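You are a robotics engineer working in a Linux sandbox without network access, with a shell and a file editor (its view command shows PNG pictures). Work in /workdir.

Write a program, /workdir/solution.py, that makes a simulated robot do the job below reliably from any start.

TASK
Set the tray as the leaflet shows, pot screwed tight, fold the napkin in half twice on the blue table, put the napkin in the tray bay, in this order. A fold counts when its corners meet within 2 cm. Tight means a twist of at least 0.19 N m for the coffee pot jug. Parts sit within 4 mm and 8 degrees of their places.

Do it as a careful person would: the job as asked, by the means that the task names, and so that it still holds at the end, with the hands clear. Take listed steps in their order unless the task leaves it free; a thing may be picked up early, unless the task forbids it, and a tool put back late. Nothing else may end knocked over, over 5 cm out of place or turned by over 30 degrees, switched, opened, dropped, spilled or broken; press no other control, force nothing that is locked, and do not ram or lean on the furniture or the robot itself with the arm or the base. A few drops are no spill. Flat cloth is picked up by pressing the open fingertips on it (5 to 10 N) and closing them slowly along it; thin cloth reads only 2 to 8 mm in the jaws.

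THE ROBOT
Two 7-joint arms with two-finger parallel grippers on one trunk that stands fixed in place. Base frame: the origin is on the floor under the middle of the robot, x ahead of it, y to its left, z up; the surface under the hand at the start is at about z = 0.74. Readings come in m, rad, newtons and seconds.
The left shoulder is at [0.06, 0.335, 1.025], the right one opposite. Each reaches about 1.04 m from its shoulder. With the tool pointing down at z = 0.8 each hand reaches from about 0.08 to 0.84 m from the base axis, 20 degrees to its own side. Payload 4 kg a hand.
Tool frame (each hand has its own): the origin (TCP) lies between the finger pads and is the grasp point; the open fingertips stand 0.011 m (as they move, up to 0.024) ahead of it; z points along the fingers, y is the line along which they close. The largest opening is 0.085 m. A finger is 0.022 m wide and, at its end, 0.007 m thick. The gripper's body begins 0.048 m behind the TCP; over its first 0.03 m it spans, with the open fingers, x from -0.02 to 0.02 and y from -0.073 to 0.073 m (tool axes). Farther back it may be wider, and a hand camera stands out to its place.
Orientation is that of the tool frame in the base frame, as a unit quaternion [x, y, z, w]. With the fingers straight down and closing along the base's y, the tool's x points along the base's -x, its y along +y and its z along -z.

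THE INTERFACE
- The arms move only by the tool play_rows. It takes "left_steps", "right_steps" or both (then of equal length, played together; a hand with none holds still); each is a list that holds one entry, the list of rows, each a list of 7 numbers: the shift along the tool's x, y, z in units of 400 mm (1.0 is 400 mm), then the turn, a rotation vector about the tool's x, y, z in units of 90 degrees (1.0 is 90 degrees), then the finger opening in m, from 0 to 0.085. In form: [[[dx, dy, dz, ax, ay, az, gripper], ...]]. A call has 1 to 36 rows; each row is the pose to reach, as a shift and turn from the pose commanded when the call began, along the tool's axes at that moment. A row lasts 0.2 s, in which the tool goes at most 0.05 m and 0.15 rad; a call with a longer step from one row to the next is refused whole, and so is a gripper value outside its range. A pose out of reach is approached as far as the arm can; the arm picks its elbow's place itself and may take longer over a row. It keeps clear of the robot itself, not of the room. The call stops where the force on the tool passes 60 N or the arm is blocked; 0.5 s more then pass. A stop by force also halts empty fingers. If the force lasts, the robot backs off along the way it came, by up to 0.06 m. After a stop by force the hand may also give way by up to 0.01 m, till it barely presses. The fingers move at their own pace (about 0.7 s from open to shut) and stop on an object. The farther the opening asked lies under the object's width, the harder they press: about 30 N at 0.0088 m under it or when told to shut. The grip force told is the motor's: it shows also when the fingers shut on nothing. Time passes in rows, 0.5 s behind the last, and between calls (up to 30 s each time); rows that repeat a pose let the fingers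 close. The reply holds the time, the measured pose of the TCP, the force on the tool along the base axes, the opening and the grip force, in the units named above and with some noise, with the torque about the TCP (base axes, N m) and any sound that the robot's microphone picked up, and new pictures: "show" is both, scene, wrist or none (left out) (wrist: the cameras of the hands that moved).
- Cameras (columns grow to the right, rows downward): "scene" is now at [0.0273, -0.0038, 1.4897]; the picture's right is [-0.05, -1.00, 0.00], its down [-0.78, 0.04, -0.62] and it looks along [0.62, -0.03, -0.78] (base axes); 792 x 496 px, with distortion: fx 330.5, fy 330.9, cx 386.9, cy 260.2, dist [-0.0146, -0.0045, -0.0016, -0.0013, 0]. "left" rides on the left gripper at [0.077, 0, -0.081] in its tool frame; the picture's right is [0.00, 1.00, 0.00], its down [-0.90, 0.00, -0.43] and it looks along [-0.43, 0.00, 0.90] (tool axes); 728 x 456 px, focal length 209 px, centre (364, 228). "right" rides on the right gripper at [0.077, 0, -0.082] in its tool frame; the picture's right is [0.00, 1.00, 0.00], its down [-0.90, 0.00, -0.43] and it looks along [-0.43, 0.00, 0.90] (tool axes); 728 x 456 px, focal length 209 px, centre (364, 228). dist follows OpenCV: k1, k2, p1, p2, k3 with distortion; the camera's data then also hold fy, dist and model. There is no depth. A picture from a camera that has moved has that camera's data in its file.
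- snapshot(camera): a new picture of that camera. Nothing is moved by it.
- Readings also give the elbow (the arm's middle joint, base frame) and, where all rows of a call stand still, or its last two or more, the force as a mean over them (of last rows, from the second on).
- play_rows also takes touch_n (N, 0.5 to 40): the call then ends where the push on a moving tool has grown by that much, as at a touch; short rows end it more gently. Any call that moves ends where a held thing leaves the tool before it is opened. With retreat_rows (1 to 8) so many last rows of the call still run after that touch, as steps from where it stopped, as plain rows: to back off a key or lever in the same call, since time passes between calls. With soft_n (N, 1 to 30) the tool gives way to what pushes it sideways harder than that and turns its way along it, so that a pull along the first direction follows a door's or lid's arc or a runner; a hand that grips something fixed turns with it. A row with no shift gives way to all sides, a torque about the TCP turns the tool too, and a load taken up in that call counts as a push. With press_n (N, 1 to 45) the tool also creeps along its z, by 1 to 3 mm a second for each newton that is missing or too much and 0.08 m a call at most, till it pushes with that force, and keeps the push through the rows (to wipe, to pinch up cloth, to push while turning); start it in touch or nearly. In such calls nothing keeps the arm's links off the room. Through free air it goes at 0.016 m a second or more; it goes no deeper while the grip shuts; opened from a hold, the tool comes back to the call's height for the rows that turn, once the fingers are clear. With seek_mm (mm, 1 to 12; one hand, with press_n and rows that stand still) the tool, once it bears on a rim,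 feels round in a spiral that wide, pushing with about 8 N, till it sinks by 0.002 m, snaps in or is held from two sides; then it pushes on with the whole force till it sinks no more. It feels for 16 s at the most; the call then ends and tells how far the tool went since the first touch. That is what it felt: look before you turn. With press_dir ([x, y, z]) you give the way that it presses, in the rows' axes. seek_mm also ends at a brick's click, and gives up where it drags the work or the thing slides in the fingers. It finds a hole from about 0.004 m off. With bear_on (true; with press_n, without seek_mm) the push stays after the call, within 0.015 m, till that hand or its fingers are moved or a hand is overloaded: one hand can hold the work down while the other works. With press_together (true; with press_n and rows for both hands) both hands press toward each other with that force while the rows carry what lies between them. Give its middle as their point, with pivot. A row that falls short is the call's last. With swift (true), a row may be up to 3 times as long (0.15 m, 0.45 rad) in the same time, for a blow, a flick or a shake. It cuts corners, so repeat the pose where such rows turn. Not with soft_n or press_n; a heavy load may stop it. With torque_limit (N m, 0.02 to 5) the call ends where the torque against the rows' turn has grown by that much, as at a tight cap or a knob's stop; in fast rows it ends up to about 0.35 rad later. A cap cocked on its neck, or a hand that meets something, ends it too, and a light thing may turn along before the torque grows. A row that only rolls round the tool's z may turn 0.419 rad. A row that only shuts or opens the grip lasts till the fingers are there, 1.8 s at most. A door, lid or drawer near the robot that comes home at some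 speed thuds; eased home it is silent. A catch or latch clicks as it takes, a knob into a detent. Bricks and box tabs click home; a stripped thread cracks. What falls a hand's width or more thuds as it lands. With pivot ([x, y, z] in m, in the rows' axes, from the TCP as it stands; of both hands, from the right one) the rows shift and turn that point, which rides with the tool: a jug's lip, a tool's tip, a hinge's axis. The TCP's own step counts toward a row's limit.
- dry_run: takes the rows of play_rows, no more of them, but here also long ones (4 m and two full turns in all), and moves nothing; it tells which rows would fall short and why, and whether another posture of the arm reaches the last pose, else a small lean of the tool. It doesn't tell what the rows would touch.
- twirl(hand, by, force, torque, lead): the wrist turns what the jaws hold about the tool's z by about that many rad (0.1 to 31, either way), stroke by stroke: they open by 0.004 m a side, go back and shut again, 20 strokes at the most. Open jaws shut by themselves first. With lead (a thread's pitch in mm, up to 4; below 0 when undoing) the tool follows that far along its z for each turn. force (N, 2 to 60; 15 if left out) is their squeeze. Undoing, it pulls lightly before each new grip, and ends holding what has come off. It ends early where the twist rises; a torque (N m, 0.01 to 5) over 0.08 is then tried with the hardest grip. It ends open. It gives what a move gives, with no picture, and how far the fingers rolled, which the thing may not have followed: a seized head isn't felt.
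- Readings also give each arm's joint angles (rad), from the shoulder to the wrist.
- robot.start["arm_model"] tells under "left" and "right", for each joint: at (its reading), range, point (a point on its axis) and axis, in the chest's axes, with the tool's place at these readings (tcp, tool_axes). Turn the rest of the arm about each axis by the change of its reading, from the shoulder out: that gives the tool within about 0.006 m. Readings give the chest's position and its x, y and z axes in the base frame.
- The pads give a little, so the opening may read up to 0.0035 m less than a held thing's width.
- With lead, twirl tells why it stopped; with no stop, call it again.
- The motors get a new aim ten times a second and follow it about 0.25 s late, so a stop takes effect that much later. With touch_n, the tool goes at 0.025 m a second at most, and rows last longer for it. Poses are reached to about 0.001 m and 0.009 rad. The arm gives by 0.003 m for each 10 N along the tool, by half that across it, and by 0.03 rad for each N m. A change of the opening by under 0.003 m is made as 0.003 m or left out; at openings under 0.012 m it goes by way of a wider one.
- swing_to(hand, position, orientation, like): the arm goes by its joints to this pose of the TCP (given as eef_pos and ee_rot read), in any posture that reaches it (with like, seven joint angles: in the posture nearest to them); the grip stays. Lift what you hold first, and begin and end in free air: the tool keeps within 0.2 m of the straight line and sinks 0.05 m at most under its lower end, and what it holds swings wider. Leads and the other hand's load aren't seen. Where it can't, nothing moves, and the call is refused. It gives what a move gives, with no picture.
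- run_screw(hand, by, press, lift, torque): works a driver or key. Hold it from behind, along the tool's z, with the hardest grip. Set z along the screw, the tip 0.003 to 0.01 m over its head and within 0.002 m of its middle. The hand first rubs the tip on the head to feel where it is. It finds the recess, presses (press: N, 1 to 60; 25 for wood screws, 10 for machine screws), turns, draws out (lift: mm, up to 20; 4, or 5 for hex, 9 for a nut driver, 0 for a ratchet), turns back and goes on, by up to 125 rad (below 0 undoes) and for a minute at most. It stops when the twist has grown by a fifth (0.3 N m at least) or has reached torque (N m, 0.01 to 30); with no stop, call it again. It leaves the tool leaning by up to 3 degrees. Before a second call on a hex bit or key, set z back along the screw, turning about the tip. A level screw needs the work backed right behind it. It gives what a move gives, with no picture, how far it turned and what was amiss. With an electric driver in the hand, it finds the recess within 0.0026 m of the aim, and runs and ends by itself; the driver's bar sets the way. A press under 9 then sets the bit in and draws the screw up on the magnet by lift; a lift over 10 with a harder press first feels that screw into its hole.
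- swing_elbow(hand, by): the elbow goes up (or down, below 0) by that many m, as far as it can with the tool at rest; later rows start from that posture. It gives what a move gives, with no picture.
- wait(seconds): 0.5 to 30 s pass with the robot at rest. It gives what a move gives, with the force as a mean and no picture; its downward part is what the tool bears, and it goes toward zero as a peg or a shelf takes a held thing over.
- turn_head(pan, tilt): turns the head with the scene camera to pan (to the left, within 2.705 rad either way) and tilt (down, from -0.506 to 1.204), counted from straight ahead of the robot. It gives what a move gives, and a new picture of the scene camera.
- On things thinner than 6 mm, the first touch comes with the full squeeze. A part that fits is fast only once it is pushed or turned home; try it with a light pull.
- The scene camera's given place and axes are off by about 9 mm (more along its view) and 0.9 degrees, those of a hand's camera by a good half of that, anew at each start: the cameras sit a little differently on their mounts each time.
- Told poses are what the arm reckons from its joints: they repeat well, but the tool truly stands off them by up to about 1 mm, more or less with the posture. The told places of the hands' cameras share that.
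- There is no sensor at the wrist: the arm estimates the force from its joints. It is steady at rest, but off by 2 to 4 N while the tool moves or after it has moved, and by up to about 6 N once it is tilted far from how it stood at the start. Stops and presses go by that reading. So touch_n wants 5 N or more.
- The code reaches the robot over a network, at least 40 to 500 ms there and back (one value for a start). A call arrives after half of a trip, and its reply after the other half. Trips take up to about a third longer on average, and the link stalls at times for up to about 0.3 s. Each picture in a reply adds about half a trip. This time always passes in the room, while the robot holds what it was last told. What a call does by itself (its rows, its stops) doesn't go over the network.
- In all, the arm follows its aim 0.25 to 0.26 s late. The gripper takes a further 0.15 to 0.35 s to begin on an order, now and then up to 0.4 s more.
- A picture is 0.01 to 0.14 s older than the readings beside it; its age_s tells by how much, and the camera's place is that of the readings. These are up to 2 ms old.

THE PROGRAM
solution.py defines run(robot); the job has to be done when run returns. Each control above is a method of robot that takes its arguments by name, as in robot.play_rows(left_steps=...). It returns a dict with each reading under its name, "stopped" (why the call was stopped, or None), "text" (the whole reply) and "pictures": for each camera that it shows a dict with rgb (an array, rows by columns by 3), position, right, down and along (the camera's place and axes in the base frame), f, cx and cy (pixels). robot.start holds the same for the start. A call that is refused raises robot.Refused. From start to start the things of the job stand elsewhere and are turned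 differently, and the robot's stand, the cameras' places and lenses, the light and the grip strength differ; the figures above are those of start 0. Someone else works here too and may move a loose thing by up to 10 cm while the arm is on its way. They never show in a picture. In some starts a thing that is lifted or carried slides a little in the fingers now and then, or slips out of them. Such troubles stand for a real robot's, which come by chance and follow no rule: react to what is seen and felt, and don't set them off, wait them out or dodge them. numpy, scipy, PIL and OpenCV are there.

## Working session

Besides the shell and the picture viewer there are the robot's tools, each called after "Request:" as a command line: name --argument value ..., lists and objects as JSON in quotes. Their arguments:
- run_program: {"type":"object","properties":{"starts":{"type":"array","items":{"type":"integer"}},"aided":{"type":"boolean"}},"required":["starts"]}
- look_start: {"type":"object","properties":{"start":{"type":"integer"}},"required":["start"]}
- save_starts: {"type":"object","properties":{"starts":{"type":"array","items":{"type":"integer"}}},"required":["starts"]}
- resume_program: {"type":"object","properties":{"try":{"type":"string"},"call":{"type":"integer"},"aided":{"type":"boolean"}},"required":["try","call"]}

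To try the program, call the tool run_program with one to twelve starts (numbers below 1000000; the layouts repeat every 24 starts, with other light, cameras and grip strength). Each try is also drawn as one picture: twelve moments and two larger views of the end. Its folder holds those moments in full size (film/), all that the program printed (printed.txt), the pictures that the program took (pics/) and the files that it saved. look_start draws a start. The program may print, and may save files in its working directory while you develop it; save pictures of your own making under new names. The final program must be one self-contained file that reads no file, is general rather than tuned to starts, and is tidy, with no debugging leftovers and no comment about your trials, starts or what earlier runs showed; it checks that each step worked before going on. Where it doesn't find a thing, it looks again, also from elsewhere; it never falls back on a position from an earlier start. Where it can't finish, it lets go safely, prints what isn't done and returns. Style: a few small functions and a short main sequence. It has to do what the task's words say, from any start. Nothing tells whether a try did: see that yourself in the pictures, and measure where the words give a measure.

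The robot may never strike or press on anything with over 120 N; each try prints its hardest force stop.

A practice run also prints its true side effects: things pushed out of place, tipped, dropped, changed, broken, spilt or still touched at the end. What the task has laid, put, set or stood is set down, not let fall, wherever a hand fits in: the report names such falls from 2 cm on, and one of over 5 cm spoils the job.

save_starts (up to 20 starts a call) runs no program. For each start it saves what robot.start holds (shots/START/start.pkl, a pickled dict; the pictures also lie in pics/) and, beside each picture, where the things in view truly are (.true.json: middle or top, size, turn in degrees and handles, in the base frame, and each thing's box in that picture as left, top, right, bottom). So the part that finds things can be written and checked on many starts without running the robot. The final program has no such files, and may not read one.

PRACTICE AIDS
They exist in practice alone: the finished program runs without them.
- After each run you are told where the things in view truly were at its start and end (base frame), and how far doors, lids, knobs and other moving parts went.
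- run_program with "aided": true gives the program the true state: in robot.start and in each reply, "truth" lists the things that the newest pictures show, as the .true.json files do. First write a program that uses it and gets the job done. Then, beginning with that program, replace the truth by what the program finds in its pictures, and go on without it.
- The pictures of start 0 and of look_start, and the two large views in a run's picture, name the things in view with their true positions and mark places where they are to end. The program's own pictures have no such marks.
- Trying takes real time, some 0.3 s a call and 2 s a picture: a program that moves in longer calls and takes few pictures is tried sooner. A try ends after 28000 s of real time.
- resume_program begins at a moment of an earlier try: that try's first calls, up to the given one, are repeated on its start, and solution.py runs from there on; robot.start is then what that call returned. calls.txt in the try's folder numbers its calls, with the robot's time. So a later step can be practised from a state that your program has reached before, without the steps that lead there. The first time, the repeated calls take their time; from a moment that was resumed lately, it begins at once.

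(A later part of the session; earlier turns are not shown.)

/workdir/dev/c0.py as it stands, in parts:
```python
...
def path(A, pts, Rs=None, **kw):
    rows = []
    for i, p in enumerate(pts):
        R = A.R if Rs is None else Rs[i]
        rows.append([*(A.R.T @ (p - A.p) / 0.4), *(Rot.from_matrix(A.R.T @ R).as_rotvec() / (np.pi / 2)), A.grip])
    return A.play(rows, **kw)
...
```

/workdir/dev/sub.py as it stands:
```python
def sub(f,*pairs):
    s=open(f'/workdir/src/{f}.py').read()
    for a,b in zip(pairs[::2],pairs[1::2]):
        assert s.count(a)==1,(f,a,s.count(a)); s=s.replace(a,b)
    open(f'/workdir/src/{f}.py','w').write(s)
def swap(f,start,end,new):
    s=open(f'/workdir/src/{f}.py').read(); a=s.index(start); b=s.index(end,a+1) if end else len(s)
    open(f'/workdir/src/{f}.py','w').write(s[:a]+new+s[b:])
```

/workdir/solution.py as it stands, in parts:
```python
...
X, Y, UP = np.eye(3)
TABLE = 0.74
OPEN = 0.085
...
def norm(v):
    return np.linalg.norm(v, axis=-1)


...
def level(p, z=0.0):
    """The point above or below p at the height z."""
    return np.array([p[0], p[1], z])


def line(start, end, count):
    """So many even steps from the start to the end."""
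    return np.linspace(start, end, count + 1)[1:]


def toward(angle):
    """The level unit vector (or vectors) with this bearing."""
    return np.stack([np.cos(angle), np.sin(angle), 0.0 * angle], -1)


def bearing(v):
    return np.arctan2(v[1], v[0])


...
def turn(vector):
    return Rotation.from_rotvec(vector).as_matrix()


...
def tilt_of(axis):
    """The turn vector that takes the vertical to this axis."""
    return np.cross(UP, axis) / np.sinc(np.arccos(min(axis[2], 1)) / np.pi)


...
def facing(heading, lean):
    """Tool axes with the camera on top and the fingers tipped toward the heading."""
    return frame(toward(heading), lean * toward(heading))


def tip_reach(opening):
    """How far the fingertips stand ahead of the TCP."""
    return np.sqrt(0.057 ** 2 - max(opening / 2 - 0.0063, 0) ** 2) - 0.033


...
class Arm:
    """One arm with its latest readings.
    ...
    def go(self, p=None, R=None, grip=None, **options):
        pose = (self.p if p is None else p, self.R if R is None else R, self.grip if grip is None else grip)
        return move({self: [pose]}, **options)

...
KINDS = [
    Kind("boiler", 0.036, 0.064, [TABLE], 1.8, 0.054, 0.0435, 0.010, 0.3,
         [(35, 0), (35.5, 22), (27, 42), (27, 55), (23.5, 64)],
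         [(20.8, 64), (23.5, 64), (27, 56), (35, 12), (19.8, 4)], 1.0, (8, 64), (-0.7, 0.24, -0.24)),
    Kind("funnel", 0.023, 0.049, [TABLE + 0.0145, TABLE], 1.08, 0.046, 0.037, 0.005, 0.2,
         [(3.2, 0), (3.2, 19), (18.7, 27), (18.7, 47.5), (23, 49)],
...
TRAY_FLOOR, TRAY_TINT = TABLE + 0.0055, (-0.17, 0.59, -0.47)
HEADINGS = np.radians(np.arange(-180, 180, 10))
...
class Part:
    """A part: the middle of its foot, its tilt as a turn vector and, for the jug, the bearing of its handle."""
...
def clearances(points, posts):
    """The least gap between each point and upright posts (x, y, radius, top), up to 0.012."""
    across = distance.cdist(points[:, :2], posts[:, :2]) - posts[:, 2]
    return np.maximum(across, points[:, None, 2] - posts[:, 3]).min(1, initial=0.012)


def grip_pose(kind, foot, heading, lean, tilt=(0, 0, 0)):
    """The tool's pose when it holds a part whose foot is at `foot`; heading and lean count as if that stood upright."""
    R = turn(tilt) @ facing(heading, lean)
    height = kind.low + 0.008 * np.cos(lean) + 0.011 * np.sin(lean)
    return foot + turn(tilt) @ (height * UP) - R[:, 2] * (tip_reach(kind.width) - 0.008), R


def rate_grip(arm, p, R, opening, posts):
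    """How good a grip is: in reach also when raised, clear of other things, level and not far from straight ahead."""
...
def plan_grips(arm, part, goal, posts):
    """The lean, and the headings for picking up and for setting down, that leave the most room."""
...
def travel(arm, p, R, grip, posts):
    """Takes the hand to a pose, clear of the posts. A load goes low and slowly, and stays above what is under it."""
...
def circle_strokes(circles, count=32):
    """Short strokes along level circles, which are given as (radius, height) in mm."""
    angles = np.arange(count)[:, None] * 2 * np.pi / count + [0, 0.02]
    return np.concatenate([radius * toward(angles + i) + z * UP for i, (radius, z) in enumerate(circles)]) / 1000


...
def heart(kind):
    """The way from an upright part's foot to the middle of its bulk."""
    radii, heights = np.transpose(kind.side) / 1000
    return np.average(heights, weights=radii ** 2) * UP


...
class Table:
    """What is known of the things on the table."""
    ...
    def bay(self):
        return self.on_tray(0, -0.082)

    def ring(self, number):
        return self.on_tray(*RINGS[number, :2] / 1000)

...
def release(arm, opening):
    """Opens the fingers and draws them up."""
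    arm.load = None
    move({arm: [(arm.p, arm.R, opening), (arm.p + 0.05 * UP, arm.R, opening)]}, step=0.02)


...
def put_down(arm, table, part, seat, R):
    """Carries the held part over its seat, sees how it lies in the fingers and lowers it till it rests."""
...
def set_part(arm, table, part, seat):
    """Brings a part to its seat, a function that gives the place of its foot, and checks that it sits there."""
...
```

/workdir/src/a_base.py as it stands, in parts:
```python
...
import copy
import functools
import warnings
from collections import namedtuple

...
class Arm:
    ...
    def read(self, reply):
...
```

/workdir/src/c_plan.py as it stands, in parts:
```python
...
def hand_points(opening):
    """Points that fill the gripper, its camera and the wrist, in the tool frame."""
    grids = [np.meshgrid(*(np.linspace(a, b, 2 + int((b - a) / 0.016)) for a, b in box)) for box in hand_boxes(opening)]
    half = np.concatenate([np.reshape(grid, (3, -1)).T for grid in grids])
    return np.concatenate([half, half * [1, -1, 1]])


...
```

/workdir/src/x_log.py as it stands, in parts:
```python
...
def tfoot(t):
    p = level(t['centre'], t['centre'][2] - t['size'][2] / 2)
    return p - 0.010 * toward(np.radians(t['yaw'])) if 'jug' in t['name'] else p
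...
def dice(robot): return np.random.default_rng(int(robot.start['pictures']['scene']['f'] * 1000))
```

View /workdir/v/m.png

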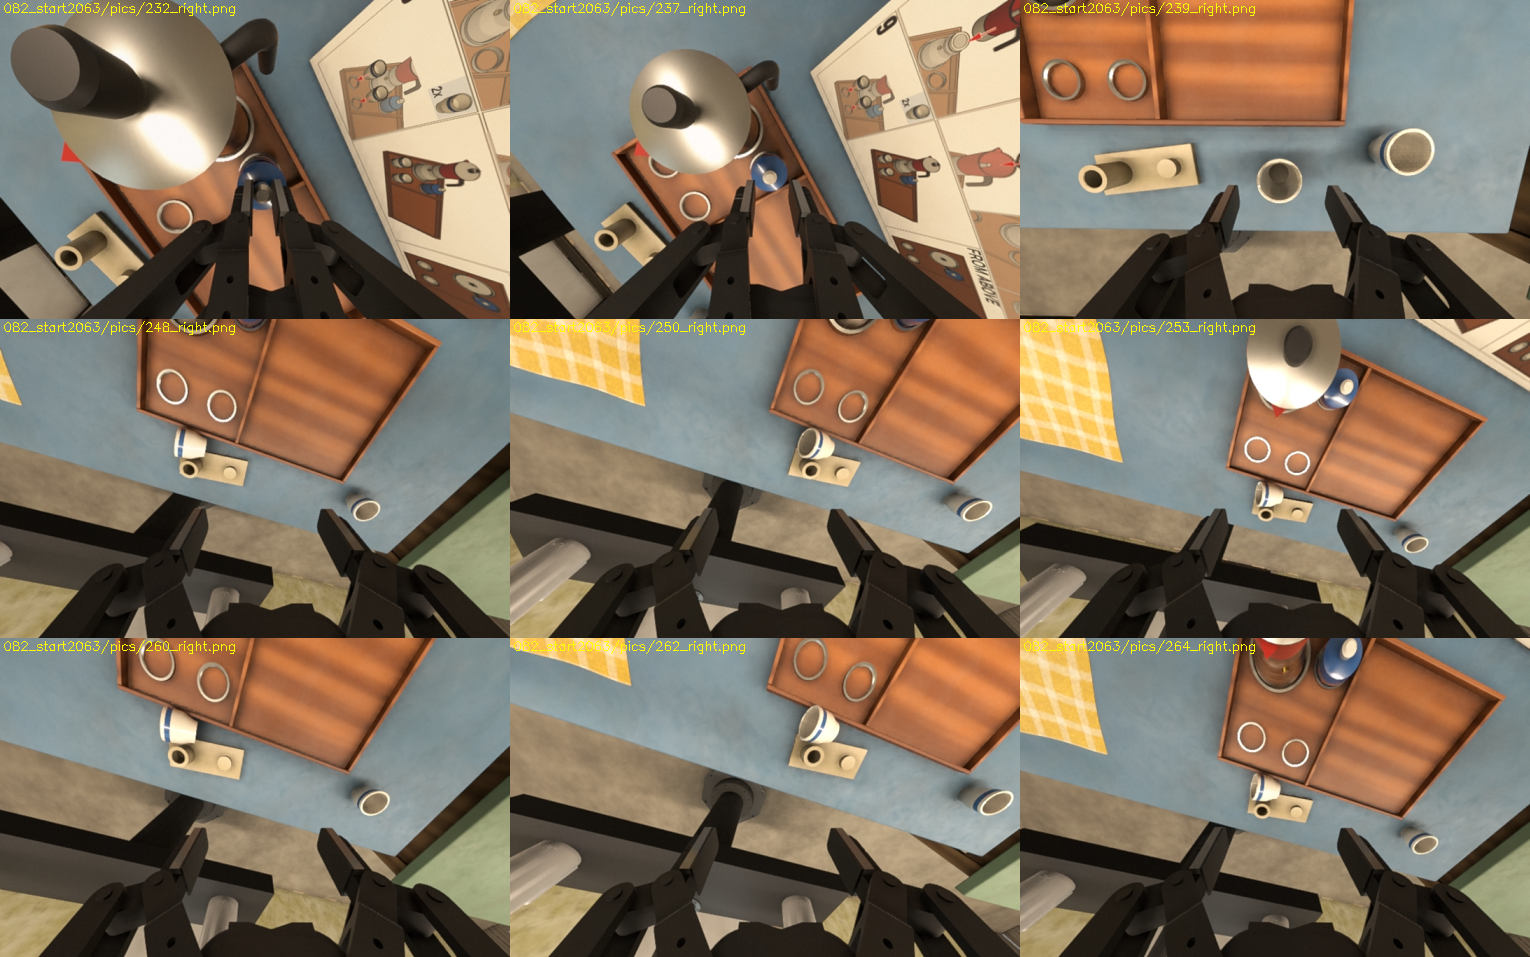

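```bash
cd /workdir; f=$(ls runs/051_*/solution.py | head -1); ls -d runs/051_* runs/049_* runs/047_* | tr '\n' ' '; a() { awk '/^# -+ the napkin/{p=1} /^# -+ the job/{p=0} /^import json/{p=0} p' $1 | grep -v '^ *log(' | sed -E 's/; check\(.*$//'; }; diff <(a $f) <(a release_070.py); diff <(awk '/^def move/{p=1} /^# -+ the parts/{p=0} p' $f | head -22) <(awk '/^def move/{p=1} p' release_070.py | head -22); cat src/b_kinds.py
```

```text
runs/047_start243 runs/047_start245 runs/047_start250 runs/047_start258 runs/047_start267 runs/047_start269 runs/047_start274 runs/047_start282 runs/049_start1010 runs/049_start1011 runs/049_start1012 runs/049_start1017 runs/049_start1024 runs/049_start1026 runs/049_start1029 runs/049_start1030 runs/051_start1035 runs/051_start1042 runs/051_start1050 runs/051_start1051 runs/051_start1061 runs/051_start1066 runs/051_start1075 runs/051_start1085 3,5c3,4
< 
< def napkin_corners(views, middle, height=0.002):
<     """The far left, near left, near right and far right corners of the napkin's outline."""
---
> def napkin_corners(views, middle, height):
>     """The far left, near left, near right and far right corners of the napkin's outline; None if it does not show."""
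11c10
<         raise Failed("the napkin is not to be seen")
---
>         return None
20a20,29
> def find_napkin(arms, middle, height=0.002):
>     """The napkin's corners as these hands see them, from where they are or else from farther off."""
>     for _ in range(3):
>         corners = napkin_corners([View(arm) for arm in arms], middle, height)
>         if corners is not None:
>             return corners
>         move({arm: [(arm.p + 0.05 * UP - 0.03 * X, arm.R, arm.grip)] for arm in arms})
>     raise Failed("the napkin is not to be seen")
> 
> 
67a77
>     """How far the hands go along the table while they lay down cloth that hangs so far."""
80a91,95
> def sideways(heading, side, lean=0.6):
>     """Tool axes with the fingers tipped toward the heading, one under the other, and the camera to that side."""
>     return frame(toward(heading + side * np.pi / 2), lean * toward(heading))
> 
> 
83,84c98
<     way = toward(heading)
<     R = frame(side * np.cross(UP, way), 0.6 * way)
---
>     way, R = toward(heading), sideways(heading, side)
135c149
<     near = V.get('near', 0.0025) * np.cross(UP, along)
---
>     near = 0.0012 * np.cross(UP, along)
147c161
<         corners = napkin_corners([View(left), View(right)], corners.mean(0))
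---
>         corners = find_napkin([left, right], corners.mean(0))
158c172
<         corners = napkin_corners([View(left), View(right)], corners.mean(0))
---
>         corners = find_napkin([left, right], corners.mean(0))
182c196
<         ends.append(napkin_corners([View(right)], spine, 0.001))
---
>         ends.append(find_napkin([right], spine, 0.001))
184a199
>     # The nearer the table's edge, the more the hand must come in aslant to keep the arm off the trunk.
186,187c201
<     right.swing(level(spine, 0.87) - 0.16 * X, frame(toward(slant - np.pi / 2), 0.6 * toward(slant)),
<                 [0.7, 1.1, -0.9, 1.5, 1.7, 1.1, 2.7])
---
>     right.swing(level(spine, 0.87) - 0.16 * X, sideways(slant, -1), like=[0.7, 1.1, -0.9, 1.5, 1.7, 1.1, 2.7])
193c207,208
<         return level(tip - (2 * (tip - (held + lying) / 2) @ across + beyond) * across + further * ahead, height)
---
>         way = 2 * (tip - (held + lying) / 2) @ across + beyond
>         return level(tip - way * across + further * ahead, TABLE + height)
195,196c210,211
<     flip({left: (mirrored(left.tip, 0.001, 0.005, 0.756), frame(across, -0.25 * ahead)),
<           right: (mirrored(right.tip, 0.005, -0.001, 0.754), frame(toward(heading + np.pi / 2), 0.6 * toward(heading)))})
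---
>     flip({left: (mirrored(left.tip, 0.001, 0.005, 0.016), frame(across, -0.25 * ahead)),
>           right: (mirrored(right.tip, 0.005, -0.001, 0.014), sideways(heading, 1))})
203c218
<     corners = napkin_corners([View(right)], lying, 0.002)
---
>     corners = find_napkin([right], lying)
213c228
<     arm.swing(corners[2] - 0.02 * way + 0.86 * UP, frame(np.cross(UP, way), 0.6 * way), [0.1, 1.25, -1.2, 2.3, 2.2, 1.2, -0.3])
---
>     arm.swing(corners[2] - 0.02 * way + 0.86 * UP, sideways(heading, 1), like=[0.1, 1.25, -1.2, 2.3, 2.2, 1.2, -0.3])
216,217c231,232
<     way = toward(table.heading + np.pi / 4)
<     R, start = frame(np.cross(UP, way), 0.42 * way), bay + (sweep_of(0.19, 0.014) - 0.073) * way + 0.97 * UP
---
>     way, R = toward(table.heading + np.pi / 4), sideways(table.heading + np.pi / 4, 1, 0.42)
>     start = bay + (sweep_of(0.19, 0.014) - 0.073) * way + 0.97 * UP
224c239
<     corners = napkin_corners([View(arm)], bay, 0.014)
---
>     corners = find_napkin([arm], bay, 0.014)
# ---------------------------------------------------------------- the things

# radius, height: the part's size.  stands: the heights that its foot may stand at.  lies: its tilt once knocked over.
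# width, low, squeeze, lean: its grip's width, the height of the pads' lowest corner, their squeeze, the least lean.
# side, circles: its profile and the circles that show from above, as (radius, height) in mm.
# grey: how much its edges show in brightness rather than in colour.
# patch, tint: a circle on it and that circle's brightness, redness and blueness, as logs against the table's.
Kind = namedtuple("Kind", "name radius height stands lies width low squeeze lean side circles grey patch tint")
KINDS = [
    Kind("boiler", 0.036, 0.064, [TABLE], 1.8, 0.054, 0.0435, 0.010, 0.3,
         [(35, 0), (35.5, 22), (27, 42), (27, 55), (23.5, 64)],
         [(20.8, 64), (23.5, 64), (27, 56), (35, 12), (19.8, 4)], 1.0, (8, 64), (-0.7, 0.24, -0.24)),
    Kind("funnel", 0.023, 0.049, [TABLE + 0.0145, TABLE], 1.08, 0.046, 0.037, 0.005, 0.2,
         [(3.2, 0), (3.2, 19), (18.7, 27), (18.7, 47.5), (23, 49)],
         [(16.6, 49), (23, 49)], 1.0, (8, 49), (-0.5, 0.41, -0.26)),
    Kind("gasket", 0.023, 0.006, [TABLE + 0.019, TABLE], 0.0, 0.046, 0.001, 0.005, 0.2,
         [(22.8, 0), (22.8, 6)],
         [(22.8, 6), (22.8, 2), (16.8, 6)], 1.0, (8, 6), (0.41, 0.19, -0.17)),
    Kind("jug", 0.037, 0.070, [TABLE], 1.33, 0.073, 0.055, 0.010, 0.2,
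         [(27, 0), (27, 21), (36.5, 70)],
         [(35, 70), (33.6, 70), (36, 70), (27, 21), (4.5, 58)], 0.4, (28, 70), (-1.15, 1.37, -0.31)),
    Kind("pot lid", 0.036, 0.034, [TABLE], 2.3, 0.016, 0.019, 0.010, 0.2,
         [(32, 0), (36, 8), (7, 17), (8.5, 33)],
         [(36, 8), (9, 31.5), (7, 34.5)], 1.0, (28, 10), (-0.03, 0.23, -0.2)),
    Kind("sugar bowl", 0.025, 0.036, [TABLE], 1.33, 0.050, 0.012, 0.006, 0.3,
         [(17, 0), (24, 13), (25, 24), (23, 36)],
         [(19.5, 36), (23, 36), (19.5, 27), (24.5, 26)], 0.0, (8, 30), (0.47, 0.2, -0.18)),
    Kind("bowl lid", 0.023, 0.030, [TABLE], 2.2, 0.016, 0.017, 0.008, 0.3,
         [(18, 0), (23, 8), (7, 15), (8, 29)],
         [(23, 8.5), (8.5, 27), (5, 30)], 0.4, (19, 10), (-0.14, -0.13, 0.22)),
    Kind("cup", 0.025, 0.044, [TABLE], 1.29, 0.049, 0.028, 0.006, 0.3,
         [(16, 0), (21.5, 15), (23.3, 33), (24.2, 40), (24.8, 44)],
         [(24.8, 44), (21, 44), (13.5, 4)], 1.0, (8, 44), (-0.18, 0.25, -0.24)),
]
STAND = Kind("funnel stand", 0.018, 0.039, [TABLE], 0, 0, 0, 0, 0, [],
             [(16.1, 39), (10.2, 39)], 1.0, (13, 39), (0.32, 0.23, -0.28))

# The tray's rings (x, y from its middle, inner and outer radius, in mm): the pot's, the bowl's and the cups'.
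RINGS = np.array([(52.5, 138, 37, 42), (66, 63, 22.7, 26.4), (-61.5, 148, 19.7, 24), (-61.5, 68, 19.7, 24)])
TRAY_FLOOR, TRAY_TINT = TABLE + 0.0055, (-0.17, 0.59, -0.47)
HEADINGS = np.radians(np.arange(-180, 180, 10))
# Where the left and the right hand first look from: place, heading and lean.
SURVEY = np.array([
    [(0.45, 0.45, 1.00, 0.3, 0.25), (0.45, -0.55, 1.00, -0.3, 0.1)],
    [(0.45, 0.35, 1.00, -0.9, 0.1), (0.43, -0.33, 1.00, 0.2, 0.1)],
    [(0.50, 0.45, 0.97, 0.8, 0.2), (0.45, -0.10, 1.00, 0.0, 0.15)],
    [(0.62, 0.42, 0.98, 0.0, 0.5), (0.62, -0.05, 0.98, 0.9, 0.45)],
    [(0.62, 0.25, 0.98, -0.7, 0.45), (0.64, -0.28, 0.95, 0.0, 0.5)],
    [(0.42, 0.55, 1.00, 0.3, 0.1), (0.58, -0.40, 0.97, -0.8, 0.2)],
])


class Part:
    """A part: the middle of its foot, its tilt as a turn vector and, for the jug, the bearing of its handle."""

    def __init__(self, kind, foot):
        self.kind, self.foot, self.tilt, self.handle = kind, foot, np.zeros(3), None

    def follow(self, before, after, spin):
        """Moves along with a hand that has gone from one place to another and turned."""
        self.foot, self.tilt = after + spin @ (self.foot - before), tilt_of(spin @ turn(self.tilt) @ UP)
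        if self.handle is not None:
            self.handle = bearing(spin @ toward(self.handle))
```

```bash
cd /workdir; cp src_old5/g_napkin.py src/g_napkin.py; cat src/y_slip.py build.sh; grep -n "def heart" -A6 src/d_view.py; grep -n "def circle_strokes" -A10 src/d_view.py;  grep -n "def resting_poses" -A32 src/d_view.py
```

```text
_move2, _put = move, put_down
DROP = {}
def move(paths, **kw):
    if 'share' in DROP and len(paths) == 1:
        (arm, poses), = paths.items(); share = DROP.pop('share'); k = max(1, int(share * len(poses)))
        poses = poses[:k] + [(p, R, min(OPEN, g + 0.03)) for p, R, g in (poses[k:] + poses[-1:] * 3)[:3]]
        _move2({arm: poses}, **kw); log('DROPPED'); return False
    return _move2(paths, **kw)
def put_down(arm, table, part, seat, R):
    if id(part) not in DROP and DROP['rng'].random() < ODDS[part.kind.name]: DROP['share'] = DROP['rng'].uniform(0.1, 0.8); print('D', end='')
    DROP[id(part)] = 1
    return _put(arm, table, part, seat, R)
ODDS = {'boiler': 0, 'funnel': 1, 'gasket': 1, 'jug': 0, 'pot lid': 0, 'sugar bowl': 1, 'bowl lid': 0, 'cup': 0}
_search, _set = Table.search, set_part
def search(s, arm, part):
    try: _search(s, arm, part)
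    finally:
        c = [t for r in REC[-3:] for t in r['truth'] if t['name'] == TRUE[part.kind.name]]
        if c: print(f"({round(np.degrees(norm(part.tilt)))}/{min(c, key=lambda t: norm(tfoot(t) - part.foot))['tilt']})", end='')
Table.search = search
def set_part(arm, table, part, seat):
    print(part.kind.name, end=' ')
    try: _set(arm, table, part, seat); print(' ok', end='|')
    except Failed as e:
        print(' FAIL', str(e)[-22:], end='|'); log('FAILED', e); give_up(arm); arm.unwind()
        if part.kind.name in ('boiler', 'jug', 'sugar bowl'): raise
def screw_jug(arm, table, jug, boiler): pass
def run(robot):
    DROP['rng'] = dice(robot); robot = Spy(robot); left, right = Arm(robot, 'left'), Arm(robot, 'right')
    table = Table(left, right)
    try: set_pot(right, table)
    except Failed as e: pass
    _, bowl, lid, cup, other = table.parts[4:]
    try: set_part(right, table, bowl, lambda: table.ring(1)); set_part(right, table, lid, lambda: bowl.foot + 0.029 * UP)
    except Failed as e: pass
def screw_jug(arm, table, jug, boiler): stroke(arm, jug, 0.3); stroke(arm, jug, 0.3, press=18)
def point_handle(*a): pass
#!/bin/bash
cd /workdir; cat src/{a_base,b_kinds,c_plan,d_view,e_table,f_tray,g_napkin,h_main,x_log,$1}.py > solution.py; python -c "import solution"
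219:def heart(kind):
220-    """The way from an upright part's foot to the middle of its bulk."""
221-    radii, heights = np.transpose(kind.side) / 1000
222-    return np.average(heights, weights=radii ** 2) * UP
223-
224-
225-def outmost(kind, axes, ways):
165:def circle_strokes(circles, count=32):
166-    """Short strokes along level circles, which are given as (radius, height) in mm."""
167-    angles = np.arange(count)[:, None] * 2 * np.pi / count + [0, 0.02]
168-    return np.concatenate([radius * toward(angles + i) + z * UP for i, (radius, z) in enumerate(circles)]) / 1000
169-
170-
171-def circle_votes(views, radius, cells, grey):
172-    """For each of the level cells, how well a circle around it shows in the views."""
173-    edges, seen, cell = 0.0, 1.0, norm(cells[0, 1] - cells[0, 0])
174-    for view in views:
175-        pixels = view.pixels(cells)
266:def resting_poses(views, kind, spot, reach, floors):
267-    """Poses (heart, tilt) in which a part may rest near the spot at the floors' heights, the likeliest first."""
268-    dice, count = np.random.default_rng(len(views)), int(3e6 * reach)
269-    tilts = np.where(dice.random(count) < 0.5, kind.lies, dice.uniform(0, 1.3 + 0.5 * kind.lies, count))
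270-    tilts = tilts[:, None] * toward(2 * np.pi * dice.random(count))
271-    axes, hearts = Rotation.from_rotvec(tilts).apply(UP), spot + dice.uniform(-reach, reach, (count, 3))
272-    hearts[:, 2] = dice.choice(floors, count) + dice.uniform(0, 0.005, count) - outmost(kind, axes, -UP)[:, 2]
273-    likely = np.flatnonzero(np.nan_to_num([standing_out(view, hearts) for view in views], nan=0.5).mean(0) > 0.4)
274-    marks = np.concatenate([agreed_rating(views, kind, hearts[some], axes[some], 1)
275-                            for some in np.array_split(likely, len(likely) // 1000 + 1)])
276-    return np.c_[hearts, tilts][likely[np.argsort(0.15 / reach * norm((hearts[likely] - spot)[:, :2]) - marks)]]
277-
278-
279-def fit_pose(views, kind, pose):
280-    """Shifts and tips a part from a pose (heart, tilt) till it suits the views best: that pose and its rating."""
281-    def merit(poses):
282-        hearts, axes = poses[:, :3], turn(poses[:, 3:])[..., 2]
283-        sunk = np.maximum(TABLE - (hearts + outmost(kind, axes, -UP))[:, 2], 0)
284-        return agreed_rating(views, kind, hearts, axes, 0.4) - 30 * sunk
285-
286-    for spread in (0.004, 0.002):
287-        pose, mark = climb(merit, pose[None], spread * np.array([1, 1, 0.7, 45, 45, 0]))
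288-    return pose, mark
289-
290-
291-def alike(tints, tint, within):
292-    return norm((tints - tint) * [0.25, 1, 1]) < within
293-
294-
295-def largest_patch(mask):
296-    labels = ndimage.label(mask)[0]
297-    return labels == 1 + np.argmax(np.bincount(labels.ravel(), minlength=2)[1:])
298-
```

```bash
cd /workdir; cat > /tmp/p.py <<'EOF'
import sys; sys.path.insert(0,'dev')
from sub import sub
sub('c_plan', '''def lowest_clear(''', '''def plan_push(arm, table, part):
    """The first and last pose of a push that brings a fallen part more into the open; None if there is none."""
    def room(shift):
        return min((norm(posts[:, :2] - (middle + shift)[:2]) - posts[:, 2]).min(), part.kind.radius + 0.035)

    def rating(way, length):
        end = middle + length * way
        if end[0] < table.edge + 0.05 or abs(end[1] - table.tray[1]) > 0.3:
            return -1.0
        squeeze = min(clearances(body + shift, posts).min() for shift in line(0 * way, length * way, 6))
        return room(length * way) + 3 * min(squeeze - min(clearances(body, posts).min(), 0), 0) - 0.05 * length

    posts, body = table.posts(part), part.foot + circle_strokes(part.kind.side, 12)[:, 0] @ turn(-part.tilt)
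    middle, plans = part.foot + turn(part.tilt) @ heart(part.kind), [(room(0) + 0.003, None)]
    for way in toward(HEADINGS):
        mark, length = max((rating(way, length), length) for length in (0.03, 0.05, 0.07, 0.09))
        tip = level(middle - way * (((middle - body) @ way).max() + 0.022), body[:, 2].min() + 0.012)
        for R in (facing(bearing(way) + k * np.pi / 2, lean) for k in range(4) for lean in (0, 0.35)):
            poses = [(tip + gone * way - tip_reach(0) * R[:, 2], R) for gone in (0, length / 2, length + 0.01)]
            ease = min(rate_grip(arm, *pose, 0, posts) for pose in poses)
            plans.append((mark + ease + min(ease, 0), poses[::2]))
    return max(plans, key=lambda plan: plan[0])[1]


def lowest_clear(''')
sub('f_tray', '''def pick_up(''', '''def push_clear(arm, table, part):
    """Pushes a fallen part that is hemmed in out into the open, with closed fingertips, and finds it again."""
    push = plan_push(arm, table, part)
    log('push', push)
    if push:
        (start, R), (end, _) = push
        travel(arm, start + 0.05 * UP, R, 0, table.posts())
        if arm.go(start, R, step=0.008, touch_n=8):
            arm.go(end, R, step=0.005, touch_n=7)
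            part.foot = part.foot + level(arm.p - start)
        log('pushed', arm.p - start, arm.force)
        release(arm, 0)
        table.search(arm, part)


def pick_up(''',
"    for deeper in (0, 0.002, 0.003, 0.004, 0.002, 0):\n",
"    for attempt, deeper in enumerate((0, 0.002, 0.001, 0.003, 0.004, 0.002, 0, 0.003, 0.001)):\n",
'''            release(arm, opening)
            table.search(arm, part)
    raise''', '''            release(arm, opening)
            table.search(arm, part)
            if attempt % 2 and part.tilt.any():
                push_clear(arm, table, part)
    raise''')
EOF
python /tmp/p.py; cat > src/y_wedge.py <<'EOF'
_search, _push = Table.search, push_clear
def search(s, arm, part):
    try: _search(s, arm, part)
    finally:
        c = [t for r in REC[-3:] for t in r['truth'] if t['name'] == TRUE[part.kind.name]]
        if c: t = min(c, key=lambda t: norm(tfoot(t) - part.foot)); print(f"({round(np.degrees(norm(part.tilt)))}/{t['tilt']})", end=''); log('   true', t['centre'], t['tilt'])
Table.search = search
def push_clear(arm, table, part):
    print('P', end=''); _push(arm, table, part)
def run(robot):
    d = dice(robot); robot = Spy(robot); left, arm = Arm(robot, 'left'), Arm(robot, 'right')
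    table = Table(left, arm); funnel, gasket = table.parts[1:3]; cup = table.parts[7]
    try:
        set_part(arm, table, gasket, lambda: table.bay())
        put_down(arm, table, funnel, lambda: table.bay() + 0.07 * X, pick_up(arm, table, funnel, table.bay() + 0.07 * X)); release(arm, OPEN)
        table.fixed.pop(); table.fixed.append((*(table.fixed[-1][:2] - 0.07 * Y[:2]), 0.015, 0.759))
        kind = cup.kind; cup.kind = kind._replace(lean=0.8)
        R = pick_up(arm, table, cup, cup.foot); lean = np.arccos(-arm.R[2, 2]); cup.kind = kind
        s = d.choice([1, 1, -1]); tilt = tilt_of(np.sin(1.29) * s * Y + np.cos(1.29) * UP); stand = table.stand.foot
        mid = np.array([max(stand[0] + 0.04, (stand[0] + 0.017 + table.tray[0] - 0.115) / 2), stand[1] + s * d.uniform(0, 0.008), 0.787])
        p, R = grip_pose(kind, mid - turn(tilt) @ heart(kind), s * np.pi / 2, lean, tilt)
        arm.go(arm.p + 0.1 * UP); arm.go(p + 0.05 * UP, R); arm.go(p, R, step=0.01, touch_n=6); release(arm, 0.062)
        cup.foot = level(mid, TABLE); table.search(arm, cup)
        set_part(arm, table, cup, lambda: table.ring(2)); print(' ok')
    except Failed as e: print(' FAIL', e)
EOF
./build.sh y_wedge; cat > /tmp/t.py <<'EOF'
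import time, numpy as np, solution as S
from solution import *
class A:
    shoulder=np.array([.06,-.335,1.025]); reaches=Arm.reaches
T=Table.__new__(Table); T.tray=np.array([.671,-.25,TRAY_FLOOR]); T.heading=0.; T.edge=.404
T.fixed=[(.491,-.161,.018,.779),(.499,-.231,.015,.759)]
cup=Part(KINDS[7],None); cup.tilt=tilt_of(np.sin(1.29)*Y+np.cos(1.29)*UP); cup.foot=np.array([.533,-.152,.762])-turn(cup.tilt)@heart(cup.kind)
T.parts=[Part(KINDS[0],np.array([.723,-.111,.746])),Part(KINDS[3],np.array([.723,-.111,.803])),cup]
for it in range(3):
    t=time.time(); p=plan_push(A(),T,cup); print(time.time()-t)
    if not p: print(None); break
    print(p[0][0].round(3),p[1][0].round(3),np.degrees(bearing(p[1][0]-p[0][0])),np.degrees(bearing(p[0][1][:,0])),p[0][1][:,2].round(2))
    cup.foot=cup.foot+(p[1][0]-p[0][0])*.85
    print(plan_grips(A(),cup,T.ring(2),T.posts(cup)))
EOF
cp /tmp/t.py dev/w1.py; cp dev/w1.py ./w1_tmp.py; python w1_tmp.py; rm w1_tmp.py
```

```text
Traceback (most recent call last):
  File "/workdir/w1_tmp.py", line 10, in <module>
    t=time.time(); p=plan_push(A(),T,cup); print(time.time()-t)
                     ~~~~~~~~~^^^^^^^^^^^
  File "/workdir/solution.py", line 312, in plan_push
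    middle, plans = part.foot + turn(part.tilt) @ heart(part.kind), [(room(0) + 0.003, None)]
                                                                      ~~~~^^^
  File "/workdir/solution.py", line 302, in room
    return min((norm(posts[:, :2] - (middle + shift)[:2]) - posts[:, 2]).min(), part.kind.radius + 0.035)
                                     ^^^^^^
NameError: cannot access free variable 'middle' where it is not associated with a value in enclosing scope
```

```bash
cd /workdir; cat > /tmp/p.py <<'EOF'
import sys; sys.path.insert(0,'dev')
from sub import sub
sub('c_plan', '''    middle, plans = part.foot + turn(part.tilt) @ heart(part.kind), [(room(0) + 0.003, None)]
''', '''    middle = part.foot + turn(part.tilt) @ heart(part.kind)
    plans = [(room(0) - 0.015, None)]
''', '''        return min((norm(posts[:, :2] - (middle + shift)[:2]) - posts[:, 2]).min(), part.kind.radius + 0.035)
''', '''        return min((norm(posts[:, :2] - (middle + shift)[:2]) - posts[:, 2]).min(), part.kind.radius + 0.03)
''', '''        for R in (facing(bearing(way) + k * np.pi / 2, lean) for k in range(4) for lean in (0, 0.35)):
''', '''        if mark < room(0) + 0.004:
            continue
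        for R in (facing(bearing(way) + k * np.pi / 2, lean) for k in range(4) for lean in (0, 0.35)):
''', "plans.append((mark + ease + min(ease, 0), poses[::2]))", "plans.append((mark + ease, poses[::2]))")
EOF
python /tmp/p.py; ./build.sh y_wedge; cp dev/w1.py ./w1_tmp.py; python w1_tmp.py; rm w1_tmp.py
```

```text
0.16506195068359375
[ 0.561 -0.201  0.773] [ 0.511 -0.114  0.773] 119.99999999999997 29.999999999999954 [ 0.  0. -1.]
(np.float64(0.6900000000000001), np.float64(1.5707963267948966), np.float64(0.3490658503988659))
0.02186274528503418
None
```

```bash
cd /workdir; cat > /tmp/p.py <<'EOF'
import sys; sys.path.insert(0,'dev')
from sub import sub
sub('c_plan', "plans.append((mark + ease, poses[::2]))", "plans.append((mark + min(ease, 4 * ease + 0.009), poses[::2]))")
EOF
python /tmp/p.py; ./build.sh y_wedge; cp dev/w1.py ./w1_tmp.py; python w1_tmp.py; for x in 0.540 0.548; do sed "s/\[.533,-.152,.762\]/[$x,-.158,.762]/; s/\[.671,-.25/[.685,-.25/" dev/w1.py > w1_tmp.py; python w1_tmp.py; done; rm w1_tmp.py
```

```text
0.17311549186706543
[ 0.561 -0.201  0.773] [ 0.511 -0.114  0.773] 119.99999999999997 29.999999999999954 [ 0.  0. -1.]
(np.float64(0.6900000000000001), np.float64(1.5707963267948966), np.float64(0.3490658503988659))
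0.022747278213500977
None
0.08616948127746582
[ 0.542 -0.215  0.772] [ 0.524 -0.116  0.772] 100.00000000000003 9.999999999999975 [ 0.34  0.06 -0.94]
(np.float64(0.79), np.float64(1.5707963267948966), np.float64(0.3490658503988659))
0.3074369430541992
[ 0.535 -0.13   0.773] [ 0.525 -0.07   0.773] 99.99999999999996 9.999999999999975 [ 0.  0. -1.]
(np.float64(0.6900000000000001), np.float64(1.5707963267948966), np.float64(0.3490658503988659))
0.026947736740112305
None
0.23469305038452148
[ 0.576 -0.207  0.773] [ 0.526 -0.12   0.773] 119.99999999999997 29.999999999999954 [ 0.  0. -1.]
(np.float64(0.6900000000000001), np.float64(1.5707963267948966), np.float64(0.3490658503988659))
0.026685714721679688
None
```

```bash
cd /workdir; cat > /tmp/p.py <<'EOF'
import sys; sys.path.insert(0,'dev')
from sub import sub
sub('c_plan', "            plans.append((mark + min(ease, 4 * ease + 0.009), poses[::2]))", "            plans.append((mark + ease - (ease < -0.007), poses[::2]))")
EOF
python /tmp/p.py; ./build.sh y_wedge; cp dev/w1.py ./w1_tmp.py; python w1_tmp.py; for x in 0.540 0.548; do sed "s/\[.533,-.152,.762\]/[$x,-.158,.762]/; s/\[.671,-.25/[.685,-.25/" dev/w1.py > w1_tmp.py; echo; python w1_tmp.py; done; rm w1_tmp.py
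```

```text
0.17339086532592773
[ 0.532 -0.109  0.772] [ 0.522 -0.168  0.772] -99.99999999999996 -10.000000000000004 [ 0.34 -0.06 -0.94]
(np.float64(0.99), np.float64(1.5707963267948966), np.float64(0.3490658503988659))
0.028031110763549805
None

0.08717489242553711
[ 0.542 -0.215  0.772] [ 0.524 -0.116  0.772] 100.00000000000003 9.999999999999975 [ 0.34  0.06 -0.94]
(np.float64(0.79), np.float64(1.5707963267948966), np.float64(0.3490658503988659))
0.31577563285827637
[ 0.535 -0.13   0.773] [ 0.525 -0.07   0.773] 99.99999999999996 9.999999999999975 [ 0.  0. -1.]
(np.float64(0.6900000000000001), np.float64(1.5707963267948966), np.float64(0.3490658503988659))
0.025843143463134766
None

0.23999238014221191
[ 0.576 -0.207  0.773] [ 0.526 -0.12   0.773] 119.99999999999997 29.999999999999954 [ 0.  0. -1.]
(np.float64(0.6900000000000001), np.float64(1.5707963267948966), np.float64(0.3490658503988659))
0.024774551391601562
None
```

```bash
cd /workdir; grep -n "def strokes_along" -A8 src/d_view.py; sed "s/\[.533,-.152,.762\]/[0.548,-.158,.762]/; s/\[.671,-.25/[.685,-.25/" dev/w1.py | sed '/^for it/,$d' > w1_tmp.py; cat >> w1_tmp.py <<'EOF'
P=T.posts(cup); print(P[(abs(P[:,0]-.573)<.005)].round(3))
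p=plan_push(A(),T,cup); print(rate_grip(A(),*p[0],0,P), clearances(p[0][0]+hand_points(0)@p[0][1].T,P).min())
EOF
python w1_tmp.py; rm w1_tmp.py
```

```text
103:def strokes_along(corners, count):
104-    """Short strokes along the lines from corner to corner."""
105-    starts, ends = np.array(corners[:-1])[:, None, None], np.array(corners[1:])[:, None, None]
106-    shares = (np.arange(count)[:, None, None] + [[0.5], [0.52]]) / count
107-    return np.concatenate(starts + shares * (ends - starts))
108-
109-
110-def fit_pads(views, reach):
111-    """Shifts the camera on its mount till the finger pads lie where the pictures show them."""
[[ 0.573 -0.068  0.012  0.76 ]
 [ 0.573 -0.089  0.012  0.76 ]
 [ 0.573 -0.11   0.012  0.76 ]
 [ 0.573 -0.13   0.012  0.76 ]
 [ 0.573 -0.151  0.012  0.76 ]
 [ 0.573 -0.171  0.012  0.76 ]
 [ 0.573 -0.192  0.012  0.76 ]
 [ 0.573 -0.213  0.012  0.76 ]
 [ 0.573 -0.428  0.012  0.76 ]
 [ 0.573 -0.401  0.012  0.76 ]
 [ 0.573 -0.374  0.012  0.76 ]
 [ 0.573 -0.346  0.012  0.76 ]
 [ 0.573 -0.319  0.012  0.76 ]
 [ 0.573 -0.291  0.012  0.76 ]
 [ 0.573 -0.264  0.012  0.76 ]
 [ 0.573 -0.237  0.012  0.76 ]]
-0.006229633079826885 -0.005669449177912944
```

```bash
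cd /workdir; cat > /tmp/p.py <<'EOF'
import sys; sys.path.insert(0,'dev')
from sub import swap
swap('c_plan', "    for way in toward(HEADINGS):\n        mark, length", "    return max(plans, key=lambda plan: plan[0])[1]", '''    for way in toward(HEADINGS):
        mark, length = max((rating(way, length), length) for length in (0.03, 0.05, 0.07, 0.09))
        if mark < room(0) + 0.004:
            continue
        behind = level(middle - way * (((middle - body) @ way).max() + 0.022), max(body[:, 2].min(), TABLE))
        for rise, side, lean in itertools.product((0.011, 0.022), range(4), (0, 0.35)):
            R = facing(bearing(way) + side * np.pi / 2, lean)
            poses = [(behind + rise * UP + gone * way - tip_reach(0) * R[:, 2], R) for gone in (0, 0.04, length + 0.01)]
            ease = min(rate_grip(arm, *pose, 0, posts) for pose in poses)
            plans.append((mark + ease - 0.7 * rise - (ease < -0.003), poses[::2]))
''')
s=open('src/c_plan.py').read().replace("plans = [(room(0) - 0.015, None)]","plans = [(-0.5, None)]"); open('src/c_plan.py','w').write(s)
s=open('src/a_base.py').read().replace("import functools\n","import functools\nimport itertools\n"); open('src/a_base.py','w').write(s)
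EOF
python /tmp/p.py; ./build.sh y_wedge; cp dev/w1.py ./w1_tmp.py; python w1_tmp.py; for x in 0.540 0.548; do sed "s/\[.533,-.152,.762\]/[$x,-.158,.762]/; s/\[.671,-.25/[.685,-.25/" dev/w1.py > w1_tmp.py; echo; python w1_tmp.py; done; rm w1_tmp.py
```

```text
0.3195979595184326
[ 0.561 -0.201  0.786] [ 0.511 -0.114  0.786] 119.99999999999997 29.999999999999954 [ 0.  0. -1.]
(np.float64(0.6900000000000001), np.float64(1.5707963267948966), np.float64(0.3490658503988659))
0.02307438850402832
None

0.14441394805908203
[ 0.559 -0.211  0.786] [ 0.525 -0.117  0.786] 110.0 19.99999999999996 [ 0.  0. -1.]
(np.float64(0.6900000000000001), np.float64(1.5707963267948966), np.float64(0.3490658503988659))
0.025243759155273438
None

0.4423058032989502
[ 0.576 -0.207  0.786] [ 0.526 -0.12   0.786] 119.99999999999997 29.999999999999954 [ 0.  0. -1.]
(np.float64(0.6900000000000001), np.float64(1.5707963267948966), np.float64(0.3490658503988659))
0.025496721267700195
None
```

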